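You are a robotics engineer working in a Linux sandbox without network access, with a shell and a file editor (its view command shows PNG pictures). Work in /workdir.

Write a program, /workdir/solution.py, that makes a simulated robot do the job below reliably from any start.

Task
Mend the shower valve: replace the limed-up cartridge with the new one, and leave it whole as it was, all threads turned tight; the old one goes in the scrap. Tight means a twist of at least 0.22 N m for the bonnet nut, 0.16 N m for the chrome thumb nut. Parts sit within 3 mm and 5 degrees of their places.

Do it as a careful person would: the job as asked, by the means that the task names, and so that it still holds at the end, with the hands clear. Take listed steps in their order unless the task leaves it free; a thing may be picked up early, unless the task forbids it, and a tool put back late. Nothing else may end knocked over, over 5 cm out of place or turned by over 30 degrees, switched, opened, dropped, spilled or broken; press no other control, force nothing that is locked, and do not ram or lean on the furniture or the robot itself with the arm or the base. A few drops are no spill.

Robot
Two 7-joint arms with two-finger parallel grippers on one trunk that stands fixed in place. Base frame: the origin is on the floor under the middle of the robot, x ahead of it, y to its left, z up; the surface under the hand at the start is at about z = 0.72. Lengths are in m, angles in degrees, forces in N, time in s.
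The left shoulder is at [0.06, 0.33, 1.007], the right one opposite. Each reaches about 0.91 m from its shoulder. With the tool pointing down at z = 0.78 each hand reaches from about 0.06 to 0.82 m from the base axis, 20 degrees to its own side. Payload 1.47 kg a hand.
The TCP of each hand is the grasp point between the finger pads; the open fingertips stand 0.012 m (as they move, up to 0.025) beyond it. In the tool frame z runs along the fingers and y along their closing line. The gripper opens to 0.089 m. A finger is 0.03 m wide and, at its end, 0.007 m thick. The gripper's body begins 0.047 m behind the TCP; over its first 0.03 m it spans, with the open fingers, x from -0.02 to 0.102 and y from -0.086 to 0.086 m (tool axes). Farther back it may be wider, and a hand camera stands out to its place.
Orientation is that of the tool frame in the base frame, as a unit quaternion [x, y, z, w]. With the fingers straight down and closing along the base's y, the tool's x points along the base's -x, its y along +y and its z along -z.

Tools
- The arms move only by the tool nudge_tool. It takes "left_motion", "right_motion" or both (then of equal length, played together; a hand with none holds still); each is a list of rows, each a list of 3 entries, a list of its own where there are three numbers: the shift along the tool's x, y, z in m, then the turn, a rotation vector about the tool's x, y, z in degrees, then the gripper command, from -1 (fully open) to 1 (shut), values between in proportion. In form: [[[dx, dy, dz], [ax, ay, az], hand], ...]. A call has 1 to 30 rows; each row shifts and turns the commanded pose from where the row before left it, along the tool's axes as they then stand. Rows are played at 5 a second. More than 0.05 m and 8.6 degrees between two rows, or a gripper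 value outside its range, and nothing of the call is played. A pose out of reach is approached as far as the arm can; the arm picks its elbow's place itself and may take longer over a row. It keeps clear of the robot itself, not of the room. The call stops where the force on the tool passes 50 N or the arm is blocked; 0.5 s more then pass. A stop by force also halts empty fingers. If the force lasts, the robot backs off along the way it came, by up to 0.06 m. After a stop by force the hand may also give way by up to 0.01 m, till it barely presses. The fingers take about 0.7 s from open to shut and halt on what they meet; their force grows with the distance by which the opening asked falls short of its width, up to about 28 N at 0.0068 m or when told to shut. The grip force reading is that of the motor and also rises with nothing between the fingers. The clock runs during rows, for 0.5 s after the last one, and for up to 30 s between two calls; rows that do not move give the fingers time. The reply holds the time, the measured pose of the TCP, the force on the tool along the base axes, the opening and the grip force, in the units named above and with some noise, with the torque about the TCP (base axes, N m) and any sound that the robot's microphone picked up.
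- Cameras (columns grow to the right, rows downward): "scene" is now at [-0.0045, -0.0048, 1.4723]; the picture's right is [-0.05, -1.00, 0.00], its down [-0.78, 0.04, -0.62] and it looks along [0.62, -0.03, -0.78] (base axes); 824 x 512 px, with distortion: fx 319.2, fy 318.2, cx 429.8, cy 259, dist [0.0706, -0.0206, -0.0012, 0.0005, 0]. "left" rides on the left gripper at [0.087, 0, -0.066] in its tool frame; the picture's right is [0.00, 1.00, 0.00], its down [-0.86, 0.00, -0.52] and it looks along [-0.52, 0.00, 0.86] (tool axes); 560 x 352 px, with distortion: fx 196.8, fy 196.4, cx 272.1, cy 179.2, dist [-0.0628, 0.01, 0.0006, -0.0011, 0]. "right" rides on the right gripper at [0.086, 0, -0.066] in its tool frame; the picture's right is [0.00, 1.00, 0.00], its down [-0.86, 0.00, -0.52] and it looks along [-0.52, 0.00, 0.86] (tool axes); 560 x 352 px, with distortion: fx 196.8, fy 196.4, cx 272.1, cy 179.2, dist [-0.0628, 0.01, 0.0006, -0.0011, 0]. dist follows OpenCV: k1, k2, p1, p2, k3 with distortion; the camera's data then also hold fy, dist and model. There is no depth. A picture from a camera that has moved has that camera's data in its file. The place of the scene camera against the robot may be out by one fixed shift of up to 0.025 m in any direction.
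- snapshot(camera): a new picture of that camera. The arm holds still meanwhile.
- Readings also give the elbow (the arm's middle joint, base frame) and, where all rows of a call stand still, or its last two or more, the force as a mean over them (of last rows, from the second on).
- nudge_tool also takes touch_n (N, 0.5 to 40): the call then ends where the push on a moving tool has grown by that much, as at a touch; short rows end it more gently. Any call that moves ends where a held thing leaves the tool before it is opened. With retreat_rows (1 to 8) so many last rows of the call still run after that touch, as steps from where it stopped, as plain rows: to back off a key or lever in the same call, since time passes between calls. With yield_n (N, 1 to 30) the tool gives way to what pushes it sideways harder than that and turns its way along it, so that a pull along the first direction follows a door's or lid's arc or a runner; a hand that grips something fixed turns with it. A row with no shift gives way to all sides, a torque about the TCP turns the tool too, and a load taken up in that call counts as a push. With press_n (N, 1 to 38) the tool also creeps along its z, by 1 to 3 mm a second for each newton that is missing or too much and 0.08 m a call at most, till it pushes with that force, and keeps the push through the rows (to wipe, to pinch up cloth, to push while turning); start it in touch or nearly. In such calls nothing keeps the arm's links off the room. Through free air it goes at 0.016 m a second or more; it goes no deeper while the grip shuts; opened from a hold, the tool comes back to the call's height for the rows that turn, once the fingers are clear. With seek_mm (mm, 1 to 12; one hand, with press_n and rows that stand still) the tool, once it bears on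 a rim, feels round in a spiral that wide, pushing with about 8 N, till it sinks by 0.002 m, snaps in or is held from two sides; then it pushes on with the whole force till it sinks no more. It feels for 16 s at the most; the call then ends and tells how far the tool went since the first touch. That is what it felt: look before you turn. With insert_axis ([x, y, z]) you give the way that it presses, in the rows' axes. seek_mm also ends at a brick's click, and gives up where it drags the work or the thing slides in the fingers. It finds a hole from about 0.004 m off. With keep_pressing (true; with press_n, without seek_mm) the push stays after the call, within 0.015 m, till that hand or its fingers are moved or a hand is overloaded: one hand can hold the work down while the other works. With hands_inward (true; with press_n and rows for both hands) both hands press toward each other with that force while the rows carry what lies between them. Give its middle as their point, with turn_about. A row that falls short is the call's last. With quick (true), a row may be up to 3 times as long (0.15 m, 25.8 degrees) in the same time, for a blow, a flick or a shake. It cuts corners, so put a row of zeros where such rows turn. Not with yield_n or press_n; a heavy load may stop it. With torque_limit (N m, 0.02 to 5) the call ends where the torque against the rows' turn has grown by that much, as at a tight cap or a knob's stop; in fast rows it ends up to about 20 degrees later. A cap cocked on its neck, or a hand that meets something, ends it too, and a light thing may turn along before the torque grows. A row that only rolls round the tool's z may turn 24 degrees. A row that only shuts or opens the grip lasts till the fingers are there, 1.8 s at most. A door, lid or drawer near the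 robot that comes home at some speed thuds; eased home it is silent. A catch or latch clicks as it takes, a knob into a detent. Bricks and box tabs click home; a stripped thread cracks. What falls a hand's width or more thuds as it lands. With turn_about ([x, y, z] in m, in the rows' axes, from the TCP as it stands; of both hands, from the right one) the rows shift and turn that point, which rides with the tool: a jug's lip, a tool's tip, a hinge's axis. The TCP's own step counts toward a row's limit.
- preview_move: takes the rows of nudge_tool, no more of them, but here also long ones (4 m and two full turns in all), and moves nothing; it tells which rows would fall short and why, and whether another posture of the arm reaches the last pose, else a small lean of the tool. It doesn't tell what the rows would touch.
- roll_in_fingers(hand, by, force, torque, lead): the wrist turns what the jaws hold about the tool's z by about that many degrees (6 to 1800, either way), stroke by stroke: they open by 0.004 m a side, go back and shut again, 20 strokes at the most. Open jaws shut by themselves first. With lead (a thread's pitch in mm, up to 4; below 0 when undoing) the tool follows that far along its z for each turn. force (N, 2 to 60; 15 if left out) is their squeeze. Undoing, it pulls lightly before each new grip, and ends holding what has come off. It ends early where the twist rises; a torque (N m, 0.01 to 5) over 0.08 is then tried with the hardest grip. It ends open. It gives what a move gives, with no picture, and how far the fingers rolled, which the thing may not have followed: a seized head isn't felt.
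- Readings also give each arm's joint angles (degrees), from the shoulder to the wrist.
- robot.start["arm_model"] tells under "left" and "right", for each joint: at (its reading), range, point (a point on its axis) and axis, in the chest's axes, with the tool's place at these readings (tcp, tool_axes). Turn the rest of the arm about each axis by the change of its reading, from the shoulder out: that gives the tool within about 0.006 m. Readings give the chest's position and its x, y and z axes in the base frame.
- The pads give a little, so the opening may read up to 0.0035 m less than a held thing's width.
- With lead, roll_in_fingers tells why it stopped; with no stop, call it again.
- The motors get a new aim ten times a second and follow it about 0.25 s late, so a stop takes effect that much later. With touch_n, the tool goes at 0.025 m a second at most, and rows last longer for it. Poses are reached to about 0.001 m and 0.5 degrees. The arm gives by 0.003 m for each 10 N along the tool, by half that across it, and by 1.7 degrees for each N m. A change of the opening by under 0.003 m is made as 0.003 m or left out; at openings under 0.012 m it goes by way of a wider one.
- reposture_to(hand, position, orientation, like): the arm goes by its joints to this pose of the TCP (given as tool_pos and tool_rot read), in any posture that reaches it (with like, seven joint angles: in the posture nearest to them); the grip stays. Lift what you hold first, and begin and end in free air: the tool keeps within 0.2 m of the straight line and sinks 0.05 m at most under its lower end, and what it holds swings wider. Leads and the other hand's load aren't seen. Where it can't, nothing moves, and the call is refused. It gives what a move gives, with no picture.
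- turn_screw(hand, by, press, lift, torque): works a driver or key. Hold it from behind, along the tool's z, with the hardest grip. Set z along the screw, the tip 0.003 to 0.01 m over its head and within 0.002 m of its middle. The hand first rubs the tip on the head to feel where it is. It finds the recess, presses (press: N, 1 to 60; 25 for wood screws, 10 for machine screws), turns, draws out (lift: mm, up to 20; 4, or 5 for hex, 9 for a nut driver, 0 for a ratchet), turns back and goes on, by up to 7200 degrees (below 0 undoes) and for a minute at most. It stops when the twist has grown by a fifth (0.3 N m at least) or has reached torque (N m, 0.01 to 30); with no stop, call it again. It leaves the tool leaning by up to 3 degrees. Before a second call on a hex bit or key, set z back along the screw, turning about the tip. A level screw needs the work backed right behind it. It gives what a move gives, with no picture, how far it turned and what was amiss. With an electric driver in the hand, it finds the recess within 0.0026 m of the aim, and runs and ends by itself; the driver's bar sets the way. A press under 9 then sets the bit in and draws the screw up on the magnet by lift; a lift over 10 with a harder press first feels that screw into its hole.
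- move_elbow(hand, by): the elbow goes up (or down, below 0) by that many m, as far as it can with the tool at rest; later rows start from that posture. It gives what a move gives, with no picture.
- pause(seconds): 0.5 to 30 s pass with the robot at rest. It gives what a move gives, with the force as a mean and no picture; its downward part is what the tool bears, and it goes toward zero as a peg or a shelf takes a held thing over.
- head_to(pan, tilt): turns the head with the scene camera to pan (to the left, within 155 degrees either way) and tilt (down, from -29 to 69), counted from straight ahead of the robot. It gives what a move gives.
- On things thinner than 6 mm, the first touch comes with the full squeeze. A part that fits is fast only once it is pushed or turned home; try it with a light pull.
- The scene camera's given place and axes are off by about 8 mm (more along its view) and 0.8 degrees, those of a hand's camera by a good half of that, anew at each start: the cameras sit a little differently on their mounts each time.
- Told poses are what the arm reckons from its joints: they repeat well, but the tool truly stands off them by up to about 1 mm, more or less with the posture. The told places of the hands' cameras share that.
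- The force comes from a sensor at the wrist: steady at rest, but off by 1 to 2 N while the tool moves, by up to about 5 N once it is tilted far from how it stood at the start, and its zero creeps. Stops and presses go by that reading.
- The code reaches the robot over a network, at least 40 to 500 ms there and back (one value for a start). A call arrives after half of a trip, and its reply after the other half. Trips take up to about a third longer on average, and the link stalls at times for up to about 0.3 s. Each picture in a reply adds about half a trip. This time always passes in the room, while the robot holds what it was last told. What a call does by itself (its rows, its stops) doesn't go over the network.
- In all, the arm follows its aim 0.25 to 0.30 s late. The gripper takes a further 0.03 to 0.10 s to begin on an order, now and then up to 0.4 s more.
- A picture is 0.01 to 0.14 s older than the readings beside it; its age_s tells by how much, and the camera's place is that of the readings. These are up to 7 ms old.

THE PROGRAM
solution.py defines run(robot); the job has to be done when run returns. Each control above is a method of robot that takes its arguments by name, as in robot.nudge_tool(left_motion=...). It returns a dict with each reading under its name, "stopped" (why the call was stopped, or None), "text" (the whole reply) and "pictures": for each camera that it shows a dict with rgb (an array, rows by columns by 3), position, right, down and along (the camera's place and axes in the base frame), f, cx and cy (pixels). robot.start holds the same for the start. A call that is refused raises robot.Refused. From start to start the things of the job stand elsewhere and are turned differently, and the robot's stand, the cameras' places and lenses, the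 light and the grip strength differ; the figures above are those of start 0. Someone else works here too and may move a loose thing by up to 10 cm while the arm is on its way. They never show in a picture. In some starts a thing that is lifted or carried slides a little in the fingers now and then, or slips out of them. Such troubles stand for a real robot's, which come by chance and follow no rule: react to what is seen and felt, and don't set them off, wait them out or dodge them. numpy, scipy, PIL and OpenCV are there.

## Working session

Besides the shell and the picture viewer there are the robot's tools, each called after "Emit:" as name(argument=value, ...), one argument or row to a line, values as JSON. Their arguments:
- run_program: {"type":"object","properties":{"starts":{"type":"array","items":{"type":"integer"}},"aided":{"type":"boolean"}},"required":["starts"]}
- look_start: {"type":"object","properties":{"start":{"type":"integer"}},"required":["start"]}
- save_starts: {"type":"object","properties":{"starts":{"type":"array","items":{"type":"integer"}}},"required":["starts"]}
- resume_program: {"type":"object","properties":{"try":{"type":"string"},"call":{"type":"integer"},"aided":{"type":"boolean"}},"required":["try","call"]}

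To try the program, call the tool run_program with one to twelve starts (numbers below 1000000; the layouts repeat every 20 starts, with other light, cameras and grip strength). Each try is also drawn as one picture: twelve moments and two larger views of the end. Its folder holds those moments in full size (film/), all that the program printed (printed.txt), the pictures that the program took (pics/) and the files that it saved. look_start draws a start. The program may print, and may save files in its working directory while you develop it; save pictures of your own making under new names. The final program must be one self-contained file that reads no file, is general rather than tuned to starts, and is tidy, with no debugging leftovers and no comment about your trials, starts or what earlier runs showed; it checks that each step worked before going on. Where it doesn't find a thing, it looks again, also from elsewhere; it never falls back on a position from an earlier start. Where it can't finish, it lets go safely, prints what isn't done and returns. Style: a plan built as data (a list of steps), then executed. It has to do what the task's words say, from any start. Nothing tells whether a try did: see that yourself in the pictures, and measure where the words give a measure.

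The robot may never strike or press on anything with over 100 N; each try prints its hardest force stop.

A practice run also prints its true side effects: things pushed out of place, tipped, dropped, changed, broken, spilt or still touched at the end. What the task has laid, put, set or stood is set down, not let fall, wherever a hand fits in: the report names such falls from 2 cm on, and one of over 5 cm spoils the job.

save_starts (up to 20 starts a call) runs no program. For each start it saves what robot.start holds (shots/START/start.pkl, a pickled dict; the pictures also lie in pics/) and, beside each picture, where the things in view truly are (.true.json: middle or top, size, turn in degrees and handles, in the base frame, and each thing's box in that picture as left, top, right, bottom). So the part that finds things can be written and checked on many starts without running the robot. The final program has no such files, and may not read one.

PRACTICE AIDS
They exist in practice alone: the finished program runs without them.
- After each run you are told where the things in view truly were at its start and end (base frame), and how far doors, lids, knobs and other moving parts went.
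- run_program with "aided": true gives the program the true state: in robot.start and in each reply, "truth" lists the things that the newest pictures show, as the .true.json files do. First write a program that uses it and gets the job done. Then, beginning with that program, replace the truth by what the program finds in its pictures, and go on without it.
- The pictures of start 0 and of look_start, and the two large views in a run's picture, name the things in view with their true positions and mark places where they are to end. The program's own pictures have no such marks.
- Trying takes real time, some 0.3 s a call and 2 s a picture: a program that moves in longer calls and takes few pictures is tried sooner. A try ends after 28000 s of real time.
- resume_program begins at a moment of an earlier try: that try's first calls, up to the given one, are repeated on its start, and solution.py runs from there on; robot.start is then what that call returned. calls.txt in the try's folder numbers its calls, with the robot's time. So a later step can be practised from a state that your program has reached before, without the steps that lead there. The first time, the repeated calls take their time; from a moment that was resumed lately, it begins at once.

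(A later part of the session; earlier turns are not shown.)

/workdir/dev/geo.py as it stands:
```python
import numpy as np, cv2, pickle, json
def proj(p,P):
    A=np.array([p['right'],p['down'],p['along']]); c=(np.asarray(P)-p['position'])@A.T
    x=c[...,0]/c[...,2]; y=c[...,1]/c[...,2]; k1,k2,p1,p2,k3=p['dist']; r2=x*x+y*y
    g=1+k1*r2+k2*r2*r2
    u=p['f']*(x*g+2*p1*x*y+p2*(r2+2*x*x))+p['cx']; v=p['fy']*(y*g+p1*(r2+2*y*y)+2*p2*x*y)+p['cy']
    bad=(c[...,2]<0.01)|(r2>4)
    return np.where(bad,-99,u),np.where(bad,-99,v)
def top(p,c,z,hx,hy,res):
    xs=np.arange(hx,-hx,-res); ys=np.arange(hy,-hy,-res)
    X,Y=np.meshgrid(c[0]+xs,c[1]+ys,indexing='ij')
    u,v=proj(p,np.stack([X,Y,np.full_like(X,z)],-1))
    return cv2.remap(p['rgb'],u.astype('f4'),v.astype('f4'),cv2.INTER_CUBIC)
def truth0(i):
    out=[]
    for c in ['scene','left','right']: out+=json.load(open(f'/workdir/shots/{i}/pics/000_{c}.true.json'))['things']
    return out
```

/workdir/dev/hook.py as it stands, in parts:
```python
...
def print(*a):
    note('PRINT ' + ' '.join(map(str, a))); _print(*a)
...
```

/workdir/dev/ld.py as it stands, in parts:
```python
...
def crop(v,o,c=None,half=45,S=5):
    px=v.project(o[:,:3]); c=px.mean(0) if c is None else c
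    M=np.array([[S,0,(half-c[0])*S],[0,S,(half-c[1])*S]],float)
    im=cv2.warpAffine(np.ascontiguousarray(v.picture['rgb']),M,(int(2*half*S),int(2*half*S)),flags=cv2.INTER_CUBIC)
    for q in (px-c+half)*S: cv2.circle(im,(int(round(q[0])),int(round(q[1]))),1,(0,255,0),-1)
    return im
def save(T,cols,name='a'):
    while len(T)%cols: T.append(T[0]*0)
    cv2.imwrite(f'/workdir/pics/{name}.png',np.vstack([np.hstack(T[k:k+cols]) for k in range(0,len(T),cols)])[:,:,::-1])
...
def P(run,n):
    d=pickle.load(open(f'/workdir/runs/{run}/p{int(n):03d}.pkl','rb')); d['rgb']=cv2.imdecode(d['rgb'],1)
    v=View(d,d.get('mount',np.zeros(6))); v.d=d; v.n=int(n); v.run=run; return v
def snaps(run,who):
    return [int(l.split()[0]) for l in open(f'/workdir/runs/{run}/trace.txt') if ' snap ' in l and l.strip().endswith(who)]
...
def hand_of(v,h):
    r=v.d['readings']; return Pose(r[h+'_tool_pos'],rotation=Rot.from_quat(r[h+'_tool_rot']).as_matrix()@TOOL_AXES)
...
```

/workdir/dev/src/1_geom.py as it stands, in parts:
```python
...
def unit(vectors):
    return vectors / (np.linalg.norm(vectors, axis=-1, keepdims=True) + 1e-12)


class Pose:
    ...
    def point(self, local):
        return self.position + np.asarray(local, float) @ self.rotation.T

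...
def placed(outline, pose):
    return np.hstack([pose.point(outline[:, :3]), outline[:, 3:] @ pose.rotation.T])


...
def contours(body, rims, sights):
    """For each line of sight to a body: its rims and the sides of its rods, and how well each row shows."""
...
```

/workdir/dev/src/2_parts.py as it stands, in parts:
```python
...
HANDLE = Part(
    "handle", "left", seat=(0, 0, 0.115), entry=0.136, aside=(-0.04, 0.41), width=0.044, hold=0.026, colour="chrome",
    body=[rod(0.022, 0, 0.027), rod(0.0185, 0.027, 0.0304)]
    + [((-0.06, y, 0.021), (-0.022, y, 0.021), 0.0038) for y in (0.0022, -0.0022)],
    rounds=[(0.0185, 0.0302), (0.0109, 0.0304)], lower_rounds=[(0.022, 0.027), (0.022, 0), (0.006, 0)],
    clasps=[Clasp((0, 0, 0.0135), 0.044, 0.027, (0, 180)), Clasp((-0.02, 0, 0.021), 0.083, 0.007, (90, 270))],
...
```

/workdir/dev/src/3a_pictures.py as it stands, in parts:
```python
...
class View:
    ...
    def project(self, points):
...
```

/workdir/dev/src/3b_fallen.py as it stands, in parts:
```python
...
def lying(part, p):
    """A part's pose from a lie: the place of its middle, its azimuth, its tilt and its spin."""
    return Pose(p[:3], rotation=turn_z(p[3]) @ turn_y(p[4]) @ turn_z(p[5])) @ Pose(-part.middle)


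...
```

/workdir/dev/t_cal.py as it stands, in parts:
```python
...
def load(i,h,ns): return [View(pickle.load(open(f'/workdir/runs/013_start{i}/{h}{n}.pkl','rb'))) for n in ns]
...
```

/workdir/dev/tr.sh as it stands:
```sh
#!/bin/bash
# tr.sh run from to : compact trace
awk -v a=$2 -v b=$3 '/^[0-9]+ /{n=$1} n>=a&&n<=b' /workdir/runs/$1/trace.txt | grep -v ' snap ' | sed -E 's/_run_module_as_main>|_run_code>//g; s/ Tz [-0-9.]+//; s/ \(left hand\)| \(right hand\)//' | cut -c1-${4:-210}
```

```bash
cd /workdir/dev; grep -n '^[0-9]' ../runs/023_start0/trace.txt | sed -n '215,216p' | cut -c1-50; sed -n '273,323p' ../runs/023_start0/trace.txt | cut -c1-330; echo; echo START1; grep -nE '\*|==| T ' ../runs/023_start1/trace.txt | cut -c1-260 | sed -n 11,34p
```

```text
284:215 t966 r search>sightings>travel p 0.5217 -0
285:216 snap right recover>search>sightings
208 t946 r turn_up>lay_down>feel p 0.5011 -0.3809 0.7563 e -0.4 68.2 -120.3 F -0.4 -0.1 -0.3 Tz -0.03 g 0.0248 28 j7 -79 
        T chrome thumb nut 0.510 -0.366 0.743 y-41 t104
209 t950 r turn_up>lay_down>feel p 0.5009 -0.3807 0.7468 e -0.4 68.2 -120.3 F -0.7 -0.5 0.4 Tz -0.04 g 0.0248 28 j7 -80 stopped in row 12 (right hand): touch
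        T chrome thumb nut 0.510 -0.366 0.734 y-41 t104
210 t951 r lay_down>release>jaws p 0.5009 -0.3807 0.7468 e -0.4 68.2 -120.3 F -0.5 -0.2 0.2 Tz -0.03 g 0.0387 0 j7 -80 
        T chrome thumb nut 0.502 0.233 0.727 y-44 t0
        T chrome thumb nut 0.493 -0.381 0.727 y-35 t0
211 t952 r turn_up>lay_down>release p 0.5011 -0.3799 0.7796 e -0.4 68.1 -120.4 F -0.3 -0.4 -0.1 Tz 0.00 g 0.0387 0 j7 -77 
212 t959 r search>sightings>travel p 0.4996 -0.3845 0.9292 e -0.2 30.8 108.9 F -0.4 -0.4 0.5 Tz 0.06 g 0.0387 0 j7 -51 
213 t962 r search>sightings>travel p 0.5004 -0.3868 0.9291 e -0.2 -0.0 70.8 F -0.6 -0.8 0.2 Tz 0.02 g 0.0387 0 j7 -39 
214 snap right recover>search>sightings
215 t966 r search>sightings>travel p 0.5217 -0.3720 0.9294 e -0.0 0.1 175.8 F -0.4 -0.4 -0.1 Tz 0.02 g 0.0387 0 j7 -138 
216 snap right recover>search>sightings
217 t968 r search>sightings>travel p 0.5126 -0.3629 0.9292 e 0.4 0.1 -139.0 F -0.4 -0.6 0.2 Tz 0.02 g 0.0387 0 j7 -175 right hand out of reach, approached as far as the arm can: row 8 (row 8: joint 6, 7 at its end (1 is at the shoulder); short by 0.001 m and 7.0 degrees)
218 snap right recover>search>sightings
      * wide [([0.493, -0.381, 0.731, -0.739, 14.311, 0.0], 0.79), ([0.563, -0.213, 0.752, 272.188, 132.528, 0.0], 0.35), ([0.529, -0.196, 0.733, 280.352, 122.816, 0.0], 0.32), ([0.303, -0.471, 0.732, 115.869, 90.448, -0.0], 0.3)]
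219 t994 r search>sightings>travel p 0.5030 -0.3542 0.8092 e 0.3 -0.0 69.8 F -0.5 -0.2 0.6 Tz 0.02 g 0.0387 0 j7 -35 
220 snap right recover>search>sightings
221 t999 r search>sightings>travel p 0.4648 -0.3784 0.8095 e -0.2 -0.0 175.1 F -0.3 -0.9 0.1 Tz 0.01 g 0.0387 0 j7 -128 
222 snap right recover>search>sightings
223 t1001 r search>sightings>travel p 0.4809 -0.3934 0.8093 e 0.1 -0.0 -132.5 F -0.1 -0.3 0.2 Tz 0.02 g 0.0387 0 j7 -176 right hand out of reach, approached as far as the arm can: row 9 (row 9: joint 6, 7 at its end (1 is at the shoulder); short by 0.004 m and 8.0 degrees)
      * PRINT undo the right thumb nut: the right arm was stopped on its way
224 t1004 r _run_code>back_off>feel p 0.4794 -0.3919 0.8489 e 0.3 -0.1 -133.1 F -0.5 -0.4 0.4 Tz 0.02 g 0.0387 0 j7 -175 
225 t1005 r search>sightings>travel p 0.4795 -0.3911 0.8577 e 0.4 -0.0 -133.1 F -0.5 -0.3 0.8 Tz 0.01 g 0.0387 0 j7 -175 right hand out of reach, approached as far as the arm can: row 1 (row 1: joint 6, 7 at its end (1 is at the shoulder); short by 0.009 m and 1.0 degrees)
      * PRINT undo the right thumb nut: the right arm was stopped on its way
226 t1007 r _run_code>back_off>feel p 0.4772 -0.3893 0.8819 e 0.8 0.4 -133.6 F -0.2 -0.5 0.6 Tz 0.02 g 0.0387 0 j7 -175 right hand out of reach, approached as far as the arm can: row 6 (row 6: joint 6, 7 at its end (1 is at the shoulder); short by 0.006 m and 0.0 degrees)
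227 t1008 r search>sightings>travel p 0.4762 -0.3882 0.8976 e 0.8 0.4 -133.7 F -0.4 -0.5 0.4 Tz 0.01 g 0.0387 0 j7 -176 right hand out of reach, approached as far as the arm can: row 2 (row 2: joint 6, 7 at its end (1 is at the shoulder); short by 0.017 m and 0.0 degrees)
      * PRINT undo the right thumb nut: the right arm was stopped on its way
228 t1009 r _run_code>back_off>feel p 0.4747 -0.3867 0.9120 e 1.1 0.0 -134.2 F -0.3 -0.3 0.3 Tz 0.02 g 0.0387 0 j7 -176 right hand out of reach, approached as far as the arm can: row 4 (row 4: joint 6, 7 at its end (1 is at the shoulder); short by 0.006 m and 0.0 degrees)
229 t1010 r search>sightings>travel p 0.4742 -0.3858 0.9205 e 1.5 0.4 -134.2 F -0.1 -0.5 0.6 Tz 0.02 g 0.0387 0 j7 -175 right hand out of reach, approached as far as the arm can: row 1 (row 1: joint 6, 7 at its end (1 is at the shoulder); short by 0.009 m and 0.0 degrees)
      * PRINT undo the right thumb nut: the right arm was stopped on its way
230 t1012 r _run_code>back_off>feel p 0.4731 -0.3843 0.9340 e 1.5 0.3 -134.7 F -0.4 -0.6 0.5 Tz 0.02 g 0.0387 0 j7 -176 right hand out of reach, approached as far as the arm can: row 4 (row 4: joint 6, 7 at its end (1 is at the shoulder); short by 0.006 m and 1.0 degrees)
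231 t1017 r search>sightings>travel p 0.5005 -0.3864 0.9299 e -0.1 0.1 70.6 F -0.9 -0.7 0.1 Tz 0.01 g 0.0387 0 j7 -46 
232 snap right recover>search>sightings
233 t1021 r search>sightings>travel p 0.5223 -0.3720 0.9301 e -0.1 0.3 175.6 F -0.3 -0.5 0.5 Tz 0.02 g 0.0387 0 j7 -138 
234 snap right recover>search>sightings
235 t1024 r search>sightings>travel p 0.5132 -0.3637 0.9304 e 0.2 0.4 -138.9 F -0.2 -1.0 0.0 Tz 0.02 g 0.0387 0 j7 -176 right hand out of reach, approached as far as the arm can: row 8 (row 8: joint 6, 7 at its end (1 is at the shoulder); short by 0.001 m and 7.0 degrees)
236 snap right recover>search>sightings
      * wide [([0.494, -0.38, 0.731, 324.305, 11.349, 0.0], 0.82), ([0.484, -0.164, 0.752, -5.777, 114.342, -0.0], 0.35), ([0.548, -0.198, 0.733, 270.765, 120.202, -0.0], 0.31), ([0.31, -0.469, 0.732, 112.208, 90.059, -0.0], 0.3)]
237 t1049 r search>sightings>travel p 0.5040 -0.3535 0.8093 e -0.2 0.3 69.8 F 0.0 -0.9 0.8 Tz 0.01 g 0.0387 0 j7 -35 
238 snap right recover>search>sightings
239 t1053 r search>sightings>travel p 0.4656 -0.3782 0.8095 e -0.0 0.2 174.7 F -0.5 -0.7 0.2 Tz 0.01 g 0.0387 0 j7 -127 
240 snap right recover>search>sightings
241 t1056 r search>sightings>travel p 0.4815 -0.3929 0.8091 e 0.4 -0.0 -132.6 F -0.3 -0.6 0.4 Tz 0.01 g 0.0387 0 j7 -176 right hand out of reach, approached as far as the arm can: row 9 (row 9: joint 6, 7 at its end (1 is at the shoulder); short by 0.004 m and 7.0 degrees)
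      * PRINT undo the right thumb nut: the right arm was stopped on its way
242 t1058 r _run_code>back_off>feel p 0.4797 -0.3916 0.8493 e 0.4 -0.0 -132.6 F -0.1 -0.4 0.4 Tz 0.01 g 0.0387 0 j7 -176 
243 t1059 r clear_hands>withdraw>travel p 0.4795 -0.3908 0.8580 e 0.4 -0.0 -133.1 F -0.3 -0.5 0.5 Tz 0.02 g 0.0387 0 j7 -175 right hand out of reach, approached as far as the arm can: row 1 (row 1: joint 6, 7 at its end (1 is at the shoulder); short by 0.01 m and 1.0 degrees)
244 t1061 r give_up>back_off>feel p 0.4785 -0.3893 0.8829 e 1.1 0.0 -133.2 F -0.1 -0.8 0.5 Tz 0.02 g 0.0387 0 j7 -176 right hand out of reach, approached as far as the arm can: row 6 (row 6: joint 6, 7 at its end (1 is at the shoulder); short by 0.006 m and 0.0 degrees)
245 t1062 r clear_hands>withdraw>travel p 0.4767 -0.3868 0.9002 e 1.1 0.0 -133.7 F 0.4 -0.4 0.5 Tz 0.01 g 0.0387 0 j7 -175 right hand out of reach, approached as far as the arm can: row 2 (row 2: joint 6, 7 at its end (1 is at the shoulder); short by 0.019 m and 0.0 degrees)
246 t1064 r give_up>back_off>feel p 0.4749 -0.3860 0.9145 e 1.5 0.4 -134.2 F -0.2 -0.5 0.2 Tz 0.01 g 0.0387 0 j7 -175 right hand out of reach, approached as far as the arm can: row 4 (row 4: joint 6, 7 at its end (1 is at the shoulder); short by 0.006 m and 0.0 degrees)
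      * PRINT Stopped: 6 attempts failed. Not done: undo the right thumb nut; take off the face plate; undo the bonnet nut; put the old cartridge in the scrap; fit the new cartridge; screw on the bonnet nut; fit the face plate; screw on the right thumb nut; screw on the left thumb nut; fit the stop ring; fit the handle; take the

START1
50:        T shower handle 0.555 0.050 0.882 y-90 t0
51:      * DROP handle at row 3 of 23
53:        T shower handle 0.523 0.084 0.822 y-44 t90
54:      * PRINT take off the handle: the handle slipped out of the fingers
59:        T limed-up cartridge 0.573 0.050 0.806 y-90 t0
64:      * wide [([0.765, 0.189, 0.742, 87.157, 93.993, -6.108], 0.35), ([0.775, 0.076, 0.78, 270.4, 88.51, 186.024], 0.33), ([0.742, 0.032, 0.744, 182.41, 162.71, -70.988], 0.28), ([0.726, -0.08, 0.742, 31.639, 94.108, -2.711], 0.24)]
71:      * wide [([0.739, -0.054, 0.742, 164.257, 154.96, 75.198], 0.28), ([0.727, -0.08, 0.742, 32.084, 92.007, -4.393], 0.26), ([0.629, 0.154, 0.743, 8.646, 93.134, 65.148], 0.23), ([0.763, 0.188, 0.743, 91.565, 93.274, -0.939], 0.22)]
78:      * wide [([0.715, 0.327, 0.743, 95.316, 91.767, 70.607], 0.31), ([0.671, 0.375, 0.744, 355.314, 95.657, -80.18], 0.3), ([0.581, 0.117, 0.763, 12.194, 93.703, 69.488], 0.23), ([0.666, 0.159, 0.743, 195.211, 91.758, -62.03], 0.23)]
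87:      * wide [([0.734, -0.104, 0.742, 15.425, 95.808, -0.365], 0.49), ([0.858, 0.194, 0.741, 84.195, 92.77, 72.627], 0.48), ([0.892, 0.193, 0.742, 263.141, 90.475, 8.715], 0.47), ([0.768, -0.036, 0.743, 31.623, 97.828, 69.179], 0.4)]
94:      * close [0.7376, -0.0523, 0.7419, 179.2932, 90.2431, 72.6376] 0.45
102:      * close [0.8406, 0.1428, 0.7424, 181.9958, 156.2084, -69.689] 0.34
111:      * close [0.8742, 0.192, 0.7436, 85.9751, 101.6715, -83.5359] 0.40
112:      * regrip 2.72 awk 6.29 tilt 49 width 0.083 end -28.0 contact [ 0.0048  0.02   -0.0104]
119:      * PRINT take off the handle: the fingers met something on their way down to the handle
128:      * wide [([0.735, -0.05, 0.743, 177.979, 100.283, 61.231], 0.52), ([0.74, 0.038, 0.743, 179.67, 95.049, -67.99], 0.46), ([0.732, -0.147, 0.742, 184.743, 96.157, 79.252], 0.44), ([0.7, -0.168, 0.743, -1.188, 91.607, -73.824], 0.29)]
135:      * close [0.7655, 0.0281, 0.7429, 165.4237, 89.0378, -78.9208] 0.53
144:      * close [0.7391, 0.112, 0.7417, 186.4099, 109.0664, 94.929] 0.42
151:      * close [0.7351, -0.0815, 0.7417, 172.0375, 93.5499, -82.8181] 0.36
152:      * regrip 2.28 awk 7.22 tilt 50 width 0.083 end -28.0 contact [-0.0008 -0.02   -0.0127]
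155:        T shower valve leaflet 0.834 -0.016 0.853 y-95 t0
160:        T shower valve leaflet 0.836 -0.016 0.853 y-96 t0
161:      * PRINT take off the handle: the fingers met something on their way down to the handle
170:      * wide [([0.763, -0.092, 0.781, 73.049, 96.49, 164.863], 0.5), ([0.802, 0.082, 0.743, 282.221, 98.621, 72.479], 0.46), ([0.615, -0.005, 0.781, 125.622, 86.494, 180.656], 0.39), ([0.626, 0.052, 0.781, 189.541, 91.363, 178.94], 0.27)]
177:      * close [0.7484, -0.0514, 0.7414, 176.9501, 93.6193, 68.4464] 0.43
```

```bash
cd /workdir/runs; echo START4; grep -nE '\*|==| T ' 023_start4/trace.txt | cut -c1-260 | sed -n 17,64p;  echo START5; grep -nE '\*|==| T ' 023_start5/trace.txt | cut -c1-230 | sed -n 17,90p
```

```text
START4
72:      * close [0.3063, 0.3752, 0.7328, 57.6404, -0.0001, -1.3699] 0.66
73:== take off the stop ring
82:      * DROP stop ring at row 1 of 23
84:      * PRINT take off the stop ring: the stop ring slipped out of the fingers
89:        T limed-up cartridge 0.373 0.000 0.806 y-90 t0
94:      * wide [([0.377, -0.001, 0.833, 20.779, 24.308, 0.0], 0.48), ([0.375, 0.116, 0.757, 181.691, 69.889, -0.0], 0.43), ([0.377, -0.125, 0.736, 2.104, 98.614, -0.0], 0.37), ([0.35, -0.009, 0.79, 344.799, 69.982, -0.0], 0.36)]
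101:      * close [0.3752, -0.0009, 0.8292, 1.5217, -0.0, 0.0] 0.80
108:        T stop ring 0.375 -0.001 0.872 y-90 t0
110:        T stop ring 0.395 0.419 0.772 y-90 t0
112:        T stop ring 0.395 0.419 0.738 y-90 t0
114:        T stop ring 0.395 0.420 0.726 y-90 t0
117:== undo the left thumb nut
125:        T chrome thumb nut 0.375 0.060 0.817 y159 t0
129:        T chrome thumb nut 0.375 0.060 0.820 y-21 t0
133:        T chrome thumb nut 0.375 0.059 0.826 y-20 t0
134:        T chrome thumb nut 0.375 -0.060 0.814 y-90 t0
137:        T chrome thumb nut 0.375 0.060 0.842 y-20 t0
138:      * DROP left thumb nut at row 2 of 21
140:        T chrome thumb nut 0.724 0.314 0.013 y19 t90
141:      * PRINT undo the left thumb nut: the left thumb nut slipped out of the fingers
143:        T chrome thumb nut 0.862 0.371 0.013 y17 t90
144:        T chrome thumb nut 0.375 -0.060 0.814 y-90 t0
146:        T chrome thumb nut 0.772 0.343 0.013 y17 t90
154:      * wide [([0.312, 0.361, 0.756, 10.037, -0.0, 0.0], 0.3), ([0.287, 0.333, 0.733, 140.736, 51.778, -0.0], 0.3), ([0.208, 0.061, 0.733, 182.673, 51.242, 0.0], 0.29), ([0.283, 0.356, 0.732, 147.922, 55.204, 0.0], 0.29)]
161:      * wide [([0.443, 0.114, 0.752, 4.879, 86.839, -0.0], 0.34), ([0.439, 0.102, 0.732, 180.689, 94.465, -0.0], 0.32), ([0.212, -0.027, 0.732, 181.249, 50.58, 0.0], 0.27), ([0.49, 0.266, 0.733, 55.845, 43.483, -0.0], 0.26)]
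168:      * wide [([0.297, 0.342, 0.733, 337.196, 107.181, 0.0], 0.42), ([0.327, 0.142, 0.733, 269.954, 59.216, -0.0], 0.38), ([0.306, 0.373, 0.758, 292.729, 30.659, -0.0], 0.38), ([0.377, 0.14, 0.733, 90.812, 117.639, 0.0], 0.33)]
176:      * close [0.2873, 0.3435, 0.7325, 145.8869, 84.121, 0.0] 0.39
183:      * close [0.3255, 0.1323, 0.7299, 3.337, -0.0, 0.0] 0.21
190:      * close [0.306, 0.3751, 0.7468, 0.7647, 180.0, -0.0] 0.30
198:      * wide [([0.65, -0.06, 0.733, 173.525, 103.105, -0.0], 0.7), ([0.656, -0.021, 0.733, 352.29, 78.878, -0.0], 0.57), ([0.653, -0.047, 0.733, 347.636, 71.648, -0.0], 0.5), ([0.439, 0.095, 0.733, 180.286, 63.594, -0.0], 0.47)]
206:      * close [0.6544, -0.0669, 0.7323, 349.9901, 74.0847, -0.0] 0.75
207:      * regrip 2.66 awk 5.01 tilt 42 width 0.024 end 26.0 contact [ 0.006   0.     -0.0209]
215:      * PRINT undo the left thumb nut: the fingers met something on their way down to the left thumb nut
224:      * wide [([0.653, -0.14, 0.733, -4.783, 72.496, -0.0], 0.72), ([0.654, -0.125, 0.733, -1.406, 73.134, 0.0], 0.69), ([0.652, -0.214, 0.733, -1.854, 72.927, -0.0], 0.69), ([0.648, -0.046, 0.733, 174.887, 109.751, 0.0], 0.64)]
231:      * close [0.6509, -0.1342, 0.7326, 179.1405, 83.2513, 0.0] 0.50
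238:      * close [0.6537, -0.1144, 0.7325, -3.8833, 78.9791, -0.0] 0.52
245:      * close [0.65, -0.2082, 0.7321, -1.0646, 87.0959, 0.0] 0.51
246:      * regrip 2.67 awk 5.07 tilt 41 width 0.024 end 30.0 contact [ 0.006  -0.     -0.0209]
251:      * PRINT undo the left thumb nut: the fingers met something on their way down to the left thumb nut
261:      * wide [([0.65, -0.065, 0.733, 171.308, 107.126, 0.0], 0.71), ([0.652, -0.205, 0.733, -1.441, 74.097, -0.0], 0.7), ([0.653, -0.14, 0.733, 350.336, 70.298, -0.0], 0.69), ([0.654, -0.047, 0.733, 350.216, 70.988, -0.0], 0.67)]
270:      * close [0.6505, -0.0654, 0.7327, -10.8396, 68.3127, -0.0] 0.55
271:      * regrip 2.62 awk 4.81 tilt 40 width 0.024 end 18.0 contact [ 0.004  -0.     -0.0229]
278:      * PRINT undo the left thumb nut: the fingers met something on their way down to the left thumb nut
287:      * wide [([0.656, -0.035, 0.733, -8.3, 73.927, -0.0], 0.76), ([0.654, -0.137, 0.733, -6.407, 72.102, 0.0], 0.72), ([0.653, -0.215, 0.733, -2.0, 71.663, 0.0], 0.68), ([0.655, -0.122, 0.733, -1.071, 70.711, 0.0], 0.61)]
294:      * close [0.6561, -0.035, 0.7331, -9.4811, 71.8998, -0.0] 0.75
295:      * regrip 2.67 awk 5.06 tilt 44 width 0.024 end 26.0 contact [ 0.006   0.     -0.0209]
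302:      * PRINT undo the left thumb nut: the fingers met something on their way down to the left thumb nut
311:      * wide [([0.655, -0.045, 0.733, -9.164, 69.134, -0.0], 0.81), ([0.653, -0.207, 0.733, -1.858, 74.448, -0.0], 0.73), ([0.655, -0.129, 0.733, -0.953, 68.709, -0.0], 0.58), ([0.65, -0.065, 0.733, 179.454, 108.584, -0.0], 0.56)]
START5
73:      * regrip 3.21 awk 0.00 tilt 24 width 0.083 end 66.0 contact [-0.0009 -0.02   -0.0031]
81:        T shower handle 0.381 0.270 0.750 y59 t180
83:        T shower handle 0.488 0.368 0.770 y29 t90
85:        T shower handle 0.487 0.369 0.749 y30 t90
87:        T shower handle 0.487 0.368 0.737 y30 t90
96:        T bonnet nut 0.475 -0.050 0.789 y-90 t0
97:      * wide [([0.577, 0.287, 0.742, -2.251, 90.526, -81.006], 0.39), ([0.653, 0.39, 0.743, 263.517, 85.413, 87.058], 0.34), ([0.482, 0.337, 0.742, 115.341, 90.107, 70.193], 0.32), ([0.505, 0.38, 0.74, 211.103, 16.928, 178.65],
105:      * close [0.5691, 0.3344, 0.7425, 5.1114, 87.3064, 73.6903] 0.27
113:      * wide [([0.512, 0.383, 0.739, 202.849, 14.584, 186.348], 0.34), ([0.667, 0.398, 0.742, 271.956, 97.531, 83.512], 0.32), ([0.573, 0.295, 0.742, -4.755, 91.444, -84.712], 0.29), ([0.568, 0.323, 0.742, -4.968, 91.897, -83.
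121:      * wide [([0.571, 0.333, 0.742, 357.397, 88.242, 85.021], 0.36), ([0.57, 0.266, 0.743, 2.156, 94.948, -83.987], 0.31), ([0.472, 0.355, 0.742, 291.054, 101.672, -81.356], 0.3), ([0.61, 0.222, 0.741, 93.756, 90.493, 80.464]
129:      * close [0.5032, 0.3787, 0.7421, 300.1035, 88.8031, 85.3144] 0.62
130:      * regrip 1.62 awk 1.40 tilt 17 width 0.083 end 68.0 contact [ 0.0071 -0.02   -0.0063]
137:        T shower handle 0.482 0.364 0.738 y36 t92
138:      * PRINT take off the handle: the fingers did not close on the handle
140:        T shower handle 0.477 0.362 0.737 y30 t90
148:      * wide [([0.577, 0.283, 0.741, -2.134, 91.743, -82.338], 0.39), ([0.574, 0.371, 0.743, 356.184, 93.052, 82.89], 0.33), ([0.574, 0.322, 0.744, 2.843, 94.445, -69.184], 0.31), ([0.653, 0.39, 0.743, 263.037, 85.732, 86.099]
156:      * close [0.5689, 0.317, 0.7417, 5.9291, 87.9116, 69.964] 0.30
164:      * wide [([0.493, 0.377, 0.741, 210.567, 17.94, 182.411], 0.37), ([0.568, 0.301, 0.773, 185.121, 91.932, 82.535], 0.33), ([0.572, 0.3, 0.742, -5.426, 91.484, -85.02], 0.28), ([0.573, 0.343, 0.742, -2.832, 92.75, 75.54], 0
172:      * close [0.4911, 0.3747, 0.7336, 34.8049, -0.0001, -0.6058] 0.27
180:      * wide [([0.493, 0.374, 0.742, 301.038, 91.392, 85.991], 0.55), ([0.631, 0.222, 0.741, 86.352, 87.88, -80.562], 0.35), ([0.571, 0.321, 0.742, 1.563, 88.24, 74.016], 0.33), ([0.571, 0.271, 0.742, 3.36, 88.997, -83.239], 0
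188:      * close [0.4909, 0.3751, 0.7331, 34.8227, -0.0001, -0.5841] 0.27
195:      * close [0.5691, 0.26, 0.7424, 357.5361, 97.8591, -77.1281] 0.30
203:      * wide [([0.699, 0.307, 0.772, 178.964, 89.722, 97.827], 0.45), ([0.51, 0.376, 0.741, 217.639, 180.0, 1.201], 0.35), ([0.618, 0.401, 0.742, 270.788, 90.923, -76.418], 0.33), ([0.705, 0.306, 0.742, 184.192, 96.675, 78.024
211:      * close [0.7064, 0.2625, 0.7413, 178.8064, 92.456, 91.8591] 0.35
218:      * close [0.4925, 0.3737, 0.7419, 299.4508, 90.355, 80.4035] 0.61
219:      * regrip 2.17 awk 0.57 tilt 14 width 0.083 end 68.0 contact [ 0.0074 -0.02   -0.0053]
228:        T shower handle 0.468 0.357 0.740 y32 t91
229:      * PRINT take off the handle: the fingers did not close on the handle
231:        T shower handle 0.464 0.354 0.737 y30 t90
239:      * wide [([0.483, 0.366, 0.739, 203.082, 16.248, 184.311], 0.34), ([0.572, 0.309, 0.742, 0.958, 91.497, -76.652], 0.33), ([0.566, 0.36, 0.741, -2.726, 92.259, 70.733], 0.31), ([0.607, 0.227, 0.743, 89.674, 97.07, 74.13], 
246:      * wide [([0.572, 0.342, 0.743, 0.1, 89.322, 74.261], 0.33), ([0.482, 0.37, 0.741, 207.433, 17.378, 184.822], 0.32), ([0.572, 0.295, 0.742, -7.188, 91.888, -88.369], 0.31), ([0.565, 0.263, 0.742, 7.391, 90.185, -76.984], 
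254:      * wide [([0.573, 0.327, 0.742, 358.62, 95.372, 92.197], 0.34), ([0.489, 0.361, 0.742, 297.475, 154.535, 85.941], 0.32), ([0.699, 0.08, 0.742, 259.374, 83.471, -65.377], 0.31), ([0.626, 0.04, 0.742, 197.648, 96.648, 60.93
261:      * wide [([0.49, 0.366, 0.737, 205.723, 180.0, 1.962], 0.36), ([0.699, 0.308, 0.772, 180.106, 89.962, 84.631], 0.34), ([0.62, 0.401, 0.742, 270.926, 91.099, -76.038], 0.33), ([0.705, 0.305, 0.742, 184.148, 99.433, 72.511]
269:      * close [0.4802, 0.3648, 0.7352, 27.0918, -0.0, 3.4848] 0.27
277:      * wide [([0.707, 0.342, 0.741, 174.189, 92.551, -82.524], 0.39), ([0.704, 0.329, 0.772, 175.0, 95.266, -93.199], 0.34), ([0.706, 0.259, 0.741, 183.219, 101.223, 68.814], 0.33), ([0.707, 0.317, 0.742, 174.213, 94.831, -75
285:      * close [0.705, 0.3535, 0.7736, 182.4521, 95.3694, -84.6022] 0.27
293:      * wide [([0.66, 0.071, 0.742, 108.253, 93.998, 3.72], 0.3), ([0.651, -0.204, 0.781, 61.305, 87.455, 172.07], 0.27), ([0.662, -0.172, 0.743, 172.682, 154.47, 64.118], 0.27), ([0.581, 0.231, 0.78, 147.682, 83.784, 161.433]
297:      * PRINT take off the handle: the left arm was stopped on its way
305:      * wide [([0.574, 0.282, 0.741, 6.233, 93.812, -77.144], 0.39), ([0.483, 0.365, 0.74, 198.465, 16.561, 188.46], 0.34), ([0.573, 0.308, 0.742, 1.124, 91.431, -73.081], 0.31), ([0.648, 0.392, 0.743, 265.343, 91.397, 86.128]
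313:      * close [0.5761, 0.3594, 0.7404, 355.6443, 85.8064, 74.0684] 0.28
321:      * wide [([0.574, 0.323, 0.742, -3.794, 93.192, -79.03], 0.32), ([0.482, 0.368, 0.741, 222.329, 17.928, 168.492], 0.31), ([0.573, 0.304, 0.742, -4.757, 90.974, -82.728], 0.29), ([0.646, 0.391, 0.742, 267.119, 97.668, 70.8
329:      * wide [([0.572, 0.334, 0.743, 356.204, 89.643, 85.093], 0.37), ([0.564, 0.318, 0.741, 350.51, 86.779, -84.51], 0.34), ([0.488, 0.363, 0.742, 294.108, 160.571, 78.354], 0.31), ([0.61, 0.222, 0.741, 93.828, 89.277, 80.398
337:      * close [0.4914, 0.3668, 0.7367, 218.0596, 180.0, 0.4703] 0.25
345:      * wide [([0.699, 0.305, 0.771, 178.924, 90.136, 96.592], 0.45), ([0.704, 0.301, 0.742, 183.297, 94.982, 82.702], 0.38), ([0.49, 0.366, 0.737, 205.775, 180.0, 2.311], 0.35), ([0.619, 0.401, 0.742, 270.932, 91.739, -74.766
353:      * close [0.7022, 0.3353, 0.7719, 177.1155, 92.2648, -91.9729] 0.35
361:      * close [0.7022, 0.2903, 0.7727, 182.1701, 92.927, 84.5234] 0.30
369:      * wide [([0.699, 0.329, 0.772, 181.144, 90.317, -100.115], 0.46), ([0.701, 0.27, 0.743, 182.178, 85.441, 66.09], 0.4), ([0.707, 0.351, 0.742, 173.9, 90.975, -84.039], 0.39), ([0.707, 0.317, 0.742, 174.681, 94.431, -77.58
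377:      * close [0.7033, 0.3592, 0.7424, 177.5211, 91.3443, -82.9594] 0.40
385:      * close [0.7034, 0.3443, 0.7415, 177.234, 89.9964, -79.8246] 0.33
392:      * close [0.7043, 0.2747, 0.7415, 184.2553, 93.2982, 79.5705] 0.30
400:      * wide [([0.653, -0.084, 0.743, 348.155, 87.226, 90.421], 0.36), ([0.652, -0.203, 0.782, 68.684, 90.233, 173.442], 0.3), ([0.667, 0.077, 0.742, 113.511, 84.756, 5.532], 0.28), ([0.602, 0.214, 0.741, 100.107, 16.589, 74.9
402:      * PRINT take off the handle: the left arm was stopped on its way
410:      * wide [([0.573, 0.309, 0.742, 0.849, 91.015, -71.452], 0.33), ([0.564, 0.278, 0.741, 349.95, 85.41, -84.811], 0.33), ([0.483, 0.365, 0.739, 204.163, 15.157, 182.932], 0.32), ([0.566, 0.359, 0.741, -3.427, 92.438, 69.563
417:      * wide [([0.572, 0.294, 0.742, -5.535, 88.323, -87.372], 0.33), ([0.573, 0.326, 0.742, -4.319, 93.877, -77.421], 0.31), ([0.481, 0.362, 0.739, 25.553, 17.281, -0.983], 0.28), ([0.569, 0.304, 0.773, 12.255, 93.191, -74.71
425:      * wide [([0.573, 0.305, 0.743, 353.538, 91.573, -79.835], 0.34), ([0.49, 0.363, 0.742, 299.696, 152.469, 87.144], 0.32), ([0.61, 0.222, 0.741, 93.9, 88.855, 80.132], 0.29), ([0.626, 0.04, 0.742, 193.133, 96.205, 66.223],
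432:      * wide [([0.49, 0.366, 0.737, 203.585, 180.0, -1.288], 0.36), ([0.708, 0.373, 0.742, 184.896, 85.619, -80.608], 0.35), ([0.705, 0.3, 0.742, 184.752, 95.048, 83.412], 0.33), ([0.618, 0.402, 0.741, 270.712, 91.38, -76.62],
440:      * close [0.4802, 0.3649, 0.7343, 47.5022, -0.0, 0.2893] 0.26
448:      * wide [([0.706, 0.351, 0.742, 174.365, 91.457, -82.954], 0.4), ([0.707, 0.318, 0.742, 174.053, 93.825, -77.713], 0.36), ([0.486, 0.364, 0.75, 41.668, 159.212, 188.679], 0.35), ([0.708, 0.258, 0.742, 176.042, 96.56, 86.7
456:      * close [0.7062, 0.299, 0.7417, 179.6495, 89.7906, 73.9129] 0.35
463:      * close [0.6311, 0.3941, 0.7417, 268.3922, 92.1169, -74.045] 0.27
471:      * wide [([0.658, 0.073, 0.743, 120.06, 88.89, 6.575], 0.31), ([0.651, -0.204, 0.781, 57.68, 86.173, 173.684], 0.28), ([0.661, -0.172, 0.743, 167.578, 157.335, 71.183], 0.25), ([0.529, 0.036, 0.742, 30.61, 84.711, 73.924]
473:      * PRINT take off the handle: the left arm was stopped on its way
479:      * PRINT Stopped: 6 attempts failed. Not done: take off the handle; take off the stop ring; undo the left thumb nut; undo the right thumb nut; take off the face plate; undo the bonnet nut; put the old cartridge in the scr
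480:      * valve left [ 0.4751 -0.0499  0.7203] -0.15 mount [ 0.001   0.001  -0.0155  0.0043  0.0008 -0.004 ]
481:      * valve right [ 0.4752 -0.0501  0.7208] 0.04 mount [-0.0035 -0.0023 -0.0018 -0.0064 -0.0001  0.0061]
482:      * cpu 2004
```

```bash
cd /workdir/dev; grep 'snap scene' ../runs/023_start5/trace.txt; python3 - <<'EOF'
from ld import *
T=[]
for r in ('023_start5','023_start4'):
    n=[int(l.split()[0]) for l in open(f'/workdir/runs/{r}/trace.txt') if 'snap scene' in l][0]
    v=P(r,n); T.append(v.picture['rgb'])
save(T,1)
for n in (200,202,204,214,216,218,220):
    try: v=P('023_start0',n); print(n,v.d['readings']['right_joint angles'],v.d['readings']['right_elbow'])
    except Exception as e: pass
for n in snaps('023_start0','sightings')[-24:-14]:
    v=P('023_start0',n); print(n,v.d['readings']['right_joint angles'],v.d['readings']['right_elbow'],round(hand_of(v,'right').yaw))
d=pickle.load(open('/workdir/shots/0/start.pkl','rb'))
print([j['range'] for j in d['arm_model']['left']['joints']] if 'joints' in d['arm_model']['left'] else d['arm_model']['left'])
EOF
```

```text
4 snap scene _run_module_as_main>_run_code>survey
214 [127.5, -49.0, -101.9, 93.0, 131.1, -78.9, -38.8] [0.2399, -0.4799, 1.191]
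216 [132.0, -59.2, -94.6, 87.9, 120.9, -87.1, -137.9] [0.2688, -0.4839, 1.1531]
218 [130.8, -68.7, -83.7, 92.9, 111.3, -94.7, -175.2] [0.2772, -0.501, 1.1189]
220 [139.7, -48.0, -122.0, 99.9, 133.3, -59.9, -35.0] [0.269, -0.4489, 1.1822]
128 [45.3, -56.5, -39.1, 134.0, -31.7, 94.7, -41.8] [-0.073, -0.5109, 1.2029] -120
130 [45.3, -56.5, -39.1, 134.0, -31.7, 94.7, -41.8] [-0.073, -0.5109, 1.2029] -120
154 [45.1, -56.4, -39.0, 134.1, -31.6, 94.6, -41.9] [-0.0728, -0.51, 1.2031] -120
156 [45.1, -56.4, -39.0, 134.0, -31.6, 94.6, -41.9] [-0.0728, -0.51, 1.2031] -120
158 [45.1, -56.4, -39.0, 134.0, -31.6, 94.6, -41.9] [-0.0728, -0.51, 1.2031] -120
161 [45.1, -56.4, -39.0, 134.1, -31.6, 94.6, -41.9] [-0.0728, -0.51, 1.2031] -120
163 [45.1, -56.4, -39.0, 134.1, -31.6, 94.6, -41.9] [-0.0728, -0.51, 1.2031] -120
165 [45.1, -56.4, -39.0, 134.1, -31.6, 94.6, -41.9] [-0.0728, -0.51, 1.2031] -120
187 [101.4, -4.7, -104.2, 121.9, -5.4, 57.1, 106.9] [0.1169, -0.356, 1.2981] 73
189 [102.5, -27.6, -95.6, 116.1, -30.6, 64.5, 22.2] [0.141, -0.456, 1.264] 178
{'at': [50.14, -16.09, -11.73, 117.45, -3.35, 78.45, -140.64], 'range': [[-175.0, 175.0], [-116.0, 118.0], [-175.0, 175.0], [-3.0, 181.0], [-175.0, 175.0], [-95.0, 178.0], [-175.0, 175.0]], 'point': [[0.06, 0.33, 0.0], [0.06, 0.33, 0.0], [0.008, 0.3923, 0.2815], [0.0478, 0.3613, 0.2958], [0.3214, 0.1413, 0.3023], [0.3214, 0.1413, 0.3023], [0.38, 0.0931, 0.2052]], 'axis': [[0.0, 0.0, -1.0], [0.7676, 0.641, 0.0], [0.1776, -0.2127, -0.9608], [0.6264, 0.7775, -0.0563], [-0.7555, 0.6232, 0.2021], [0.6365, 0.7713, 0.0009], [0.001, -0.002, 1.0]], 'slides': [False, False, False, False, False, False, False], 'tcp': [0.3798, 0.0934, 0.0554], 'tool_axes': [[-1.0, 0.0031, 0.001], [0.0031, 1.0, 0.002], [-0.001, 0.002, -1.0]]}
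```

View /workdir/pics/a.png

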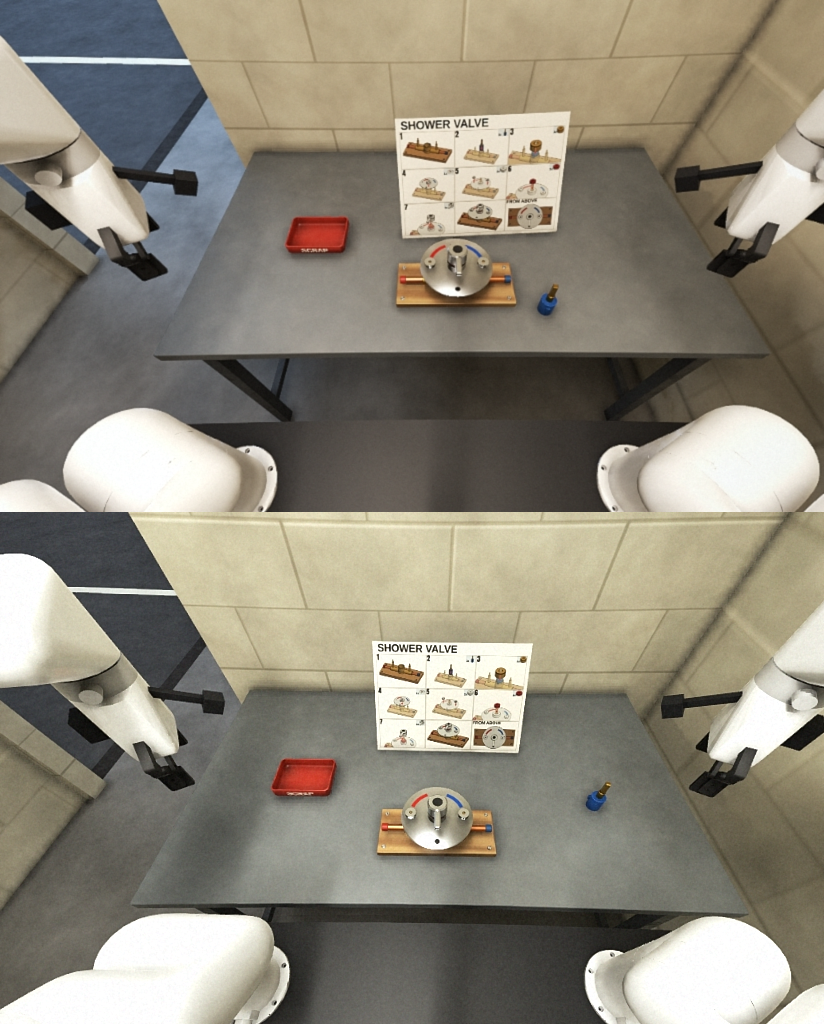

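```bash
cd /workdir/dev; cat > t_v1.py <<'EOF'
from ld import *
def cropat(v,c,r,size=260):
    half=r*197/((c-v.position)@v.axes[2]); px=v.project(np.array(c)); S=size/(2*half)
    M=np.array([[S,0,(half-px[0])*S],[0,S,(half-px[1])*S]],float)
    return cv2.warpAffine(np.ascontiguousarray(v.picture['rgb']),M,(size,size),flags=cv2.INTER_CUBIC)
if __name__=='__main__':
    T=[]
    s=snaps('023_start1','sightings'); T+=[cropat(P('023_start1',n),np.array([0.523,0.084,0.822]),0.11) for n in s[:3]]
    s=snaps('023_start5','sightings'); print(s[:30])
    T+=[cropat(P('023_start5',n),np.array([0.487,0.368,0.737]),0.07) for n in s[6:9]]
    T+=[cropat(P('023_start5',n),np.array([0.487,0.368,0.737]),0.07) for n in s[18:21]]
    T+=[cropat(P('023_start5',n),np.array([0.477,0.362,0.737]),0.07) for n in s[30:33]]
    save(T,6)
EOF
python3 t_v1.py; ./tr.sh 023_start5 90 100 260
```

```text
[45, 47, 49, 52, 54, 56, 70, 72, 74, 77, 79, 81, 84, 86, 88, 91, 93, 95, 98, 100, 102, 112, 114, 116, 119, 121, 123, 126, 128, 130]
90 t340 l search>sightings>travel p 0.4681 0.2342 0.9306 e 0.0 0.0 66.3 F 0.4 0.1 0.2 g 0.0888 0 j7 -96 
92 t345 l search>sightings>travel p 0.4910 0.2470 0.9311 e -0.0 0.3 171.3 F -0.1 0.0 0.1 g 0.0888 0 j7 4 
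94 t350 l search>sightings>travel p 0.4723 0.2661 0.9310 e 0.2 -0.0 -83.7 F -0.3 -0.3 0.3 g 0.0888 0 j7 109 
      * wide [([0.571, 0.333, 0.742, 357.397, 88.242, 85.021], 0.36), ([0.57, 0.266, 0.743, 2.156, 94.948, -83.987], 0.31), ([0.472, 0.355, 0.742, 291.054, 101.672, -81.356], 0.3), ([0.61, 0.222, 0.741, 93.756, 90.493, 80.464], 0.28)]
96 t387 l search>sightings>travel p 0.5760 0.3549 0.8764 e -0.2 -0.0 75.4 F 0.0 -0.5 0.4 g 0.0888 0 j7 -114 
97 t388 l search>sightings>travel p 0.5758 0.3552 0.8227 e -0.2 -0.0 75.4 F -0.1 -0.1 0.2 g 0.0888 0 j7 -116 
99 t393 l search>sightings>travel p 0.5460 0.3315 0.8231 e 0.0 0.2 -179.7 F 0.3 0.0 0.0 g 0.0888 0 j7 -15 
```

View /workdir/pics/a.png

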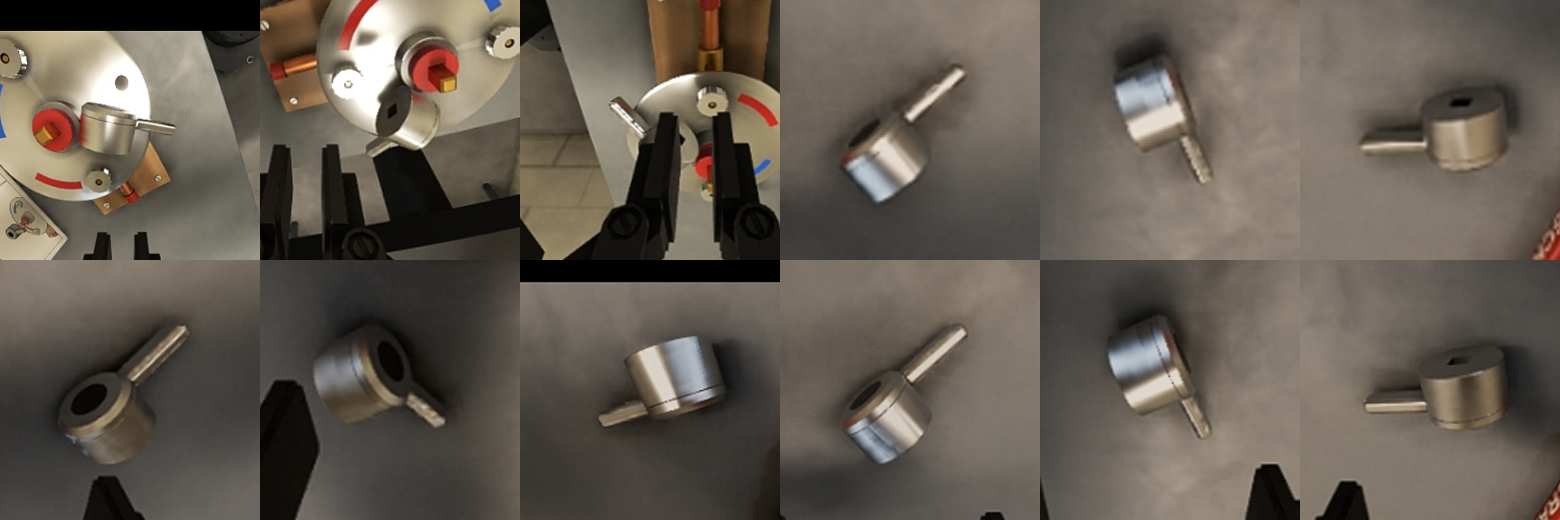

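```bash
cd /workdir/dev; ./tr.sh 023_start5 103 110 200;  ./tr.sh 023_start5 180 188 200; cat > t_v2.py <<'EOF'
from ld import *
def overlay(v,part,p,size=260,r=1.25):
    pose=lying(part,p); e,sh=contours(part.body,part.rims,unit(v.position-p[:3])[None]@pose.rotation)
    c=pose.point([-0.02 if part is HANDLE else 0,0,part.height/2]); half=max(part.span*(0.8 if part is HANDLE else r),0.02)*197/((c-v.position)@v.axes[2])
    return cv2.resize(crop(v,placed(e[sh>0.5],pose),v.project(c),half=half,S=size/(2*half)),(size,size))
if __name__=='__main__':
    T=[]; V=[P('023_start5',n) for n in (98,100,102)]
    for p in ([0.5032, 0.3787, 0.7421, 300.1035, 88.8031, 85.3144],[0.5032, 0.3787, 0.7421, 300.1035, 90, 74]):
        T+=[overlay(v,HANDLE,np.array(p),400) for v in V]
    save(T,3)
EOF
python3 t_v2.py
```

```text
103 t410 l recover>turn_up>jaws p 0.5765 0.3083 0.8228 e 0.2 -0.0 -74.6 F 0.2 -0.2 -0.3 g 0.0888 0 j7 81 
104 t416 l recover>turn_up>travel p 0.4895 0.3602 0.7872 e 5.0 -16.7 118.8 F -0.2 0.0 0.1 g 0.0888 0 j7 -62 
105 t417 l recover>turn_up>settle p 0.4897 0.3601 0.7874 e 5.0 -16.7 118.8 F -0.1 0.3 0.1 g 0.0888 0 j7 -62 
106 t418 l recover>turn_up>settle p 0.4906 0.3610 0.7875 e 5.0 -16.7 118.8 F 0.1 -0.6 0.2 g 0.0888 0 j7 -62 
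107 t423 l recover>turn_up>feel p 0.4911 0.3610 0.7479 e 5.0 -16.7 118.8 F 0.2 -0.3 -0.1 g 0.0888 0 j7 -64 
108 t425 l recover>turn_up>jaws p 0.4965 0.3606 0.7563 e 5.7 -16.2 118.4 F 3.3 0.9 15.8 g 0.0624 25 j7 -64 
        T shower handle 0.482 0.364 0.738 y36 t92
      * PRINT take off the handle: the fingers did not close on the handle
109 t427 l back_off>jaws p 0.4986 0.3607 0.7611 e 5.9 -15.9 118.4 F -0.3 -0.2 0.3 g 0.0765 0 j7 -65 
        T shower handle 0.477 0.362 0.737 y30 t90
110 t430 l back_off>feel p 0.4915 0.3613 0.7879 e 4.9 -16.5 118.7 F -0.1 -0.1 -0.3 g 0.0765 0 j7 -62 
180 t793 l recover>turn_up>settle p 0.4807 0.3531 0.7898 e 9.8 -10.1 118.4 F 0.0 -0.6 0.1 g 0.0883 0 j7 -24 
181 t794 l recover>turn_up>settle p 0.4808 0.3565 0.7887 e 9.8 -10.1 117.9 F -0.1 -0.7 -0.1 g 0.0883 0 j7 -24 
182 t795 l recover>turn_up>settle p 0.4797 0.3562 0.7898 e 9.8 -10.1 117.9 F 0.0 -1.0 -0.1 g 0.0883 0 j7 -24 
183 t796 l recover>turn_up>settle p 0.4797 0.3573 0.7886 e 9.8 -10.1 117.9 F 0.2 -0.4 -0.6 g 0.0883 0 j7 -24 
184 t801 l recover>turn_up>feel p 0.4806 0.3561 0.7490 e 9.8 -10.1 117.9 F 0.1 -0.5 0.1 g 0.0883 0 j7 -22 
185 t803 l recover>turn_up>jaws p 0.4843 0.3568 0.7569 e 10.2 -9.7 117.9 F 3.4 1.9 14.6 g 0.0573 25 j7 -23 
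        T shower handle 0.468 0.357 0.740 y32 t91
      * PRINT take off the handle: the fingers did not close on the handle
186 t806 l back_off>jaws p 0.4852 0.3568 0.7603 e 11.2 -9.8 117.8 F -0.1 -0.2 0.1 g 0.0712 0 j7 -24 
        T shower handle 0.464 0.354 0.737 y30 t90
187 t808 l back_off>feel p 0.4797 0.3564 0.7895 e 9.6 -10.1 118.0 F -0.2 -0.4 -0.6 g 0.0712 0 j7 -24 
188 t812 l search>sightings>travel p 0.4837 0.3682 0.9298 e -0.2 -0.0 81.4 F -0.2 0.0 0.1 g 0.0712 0 j7 -62 
```

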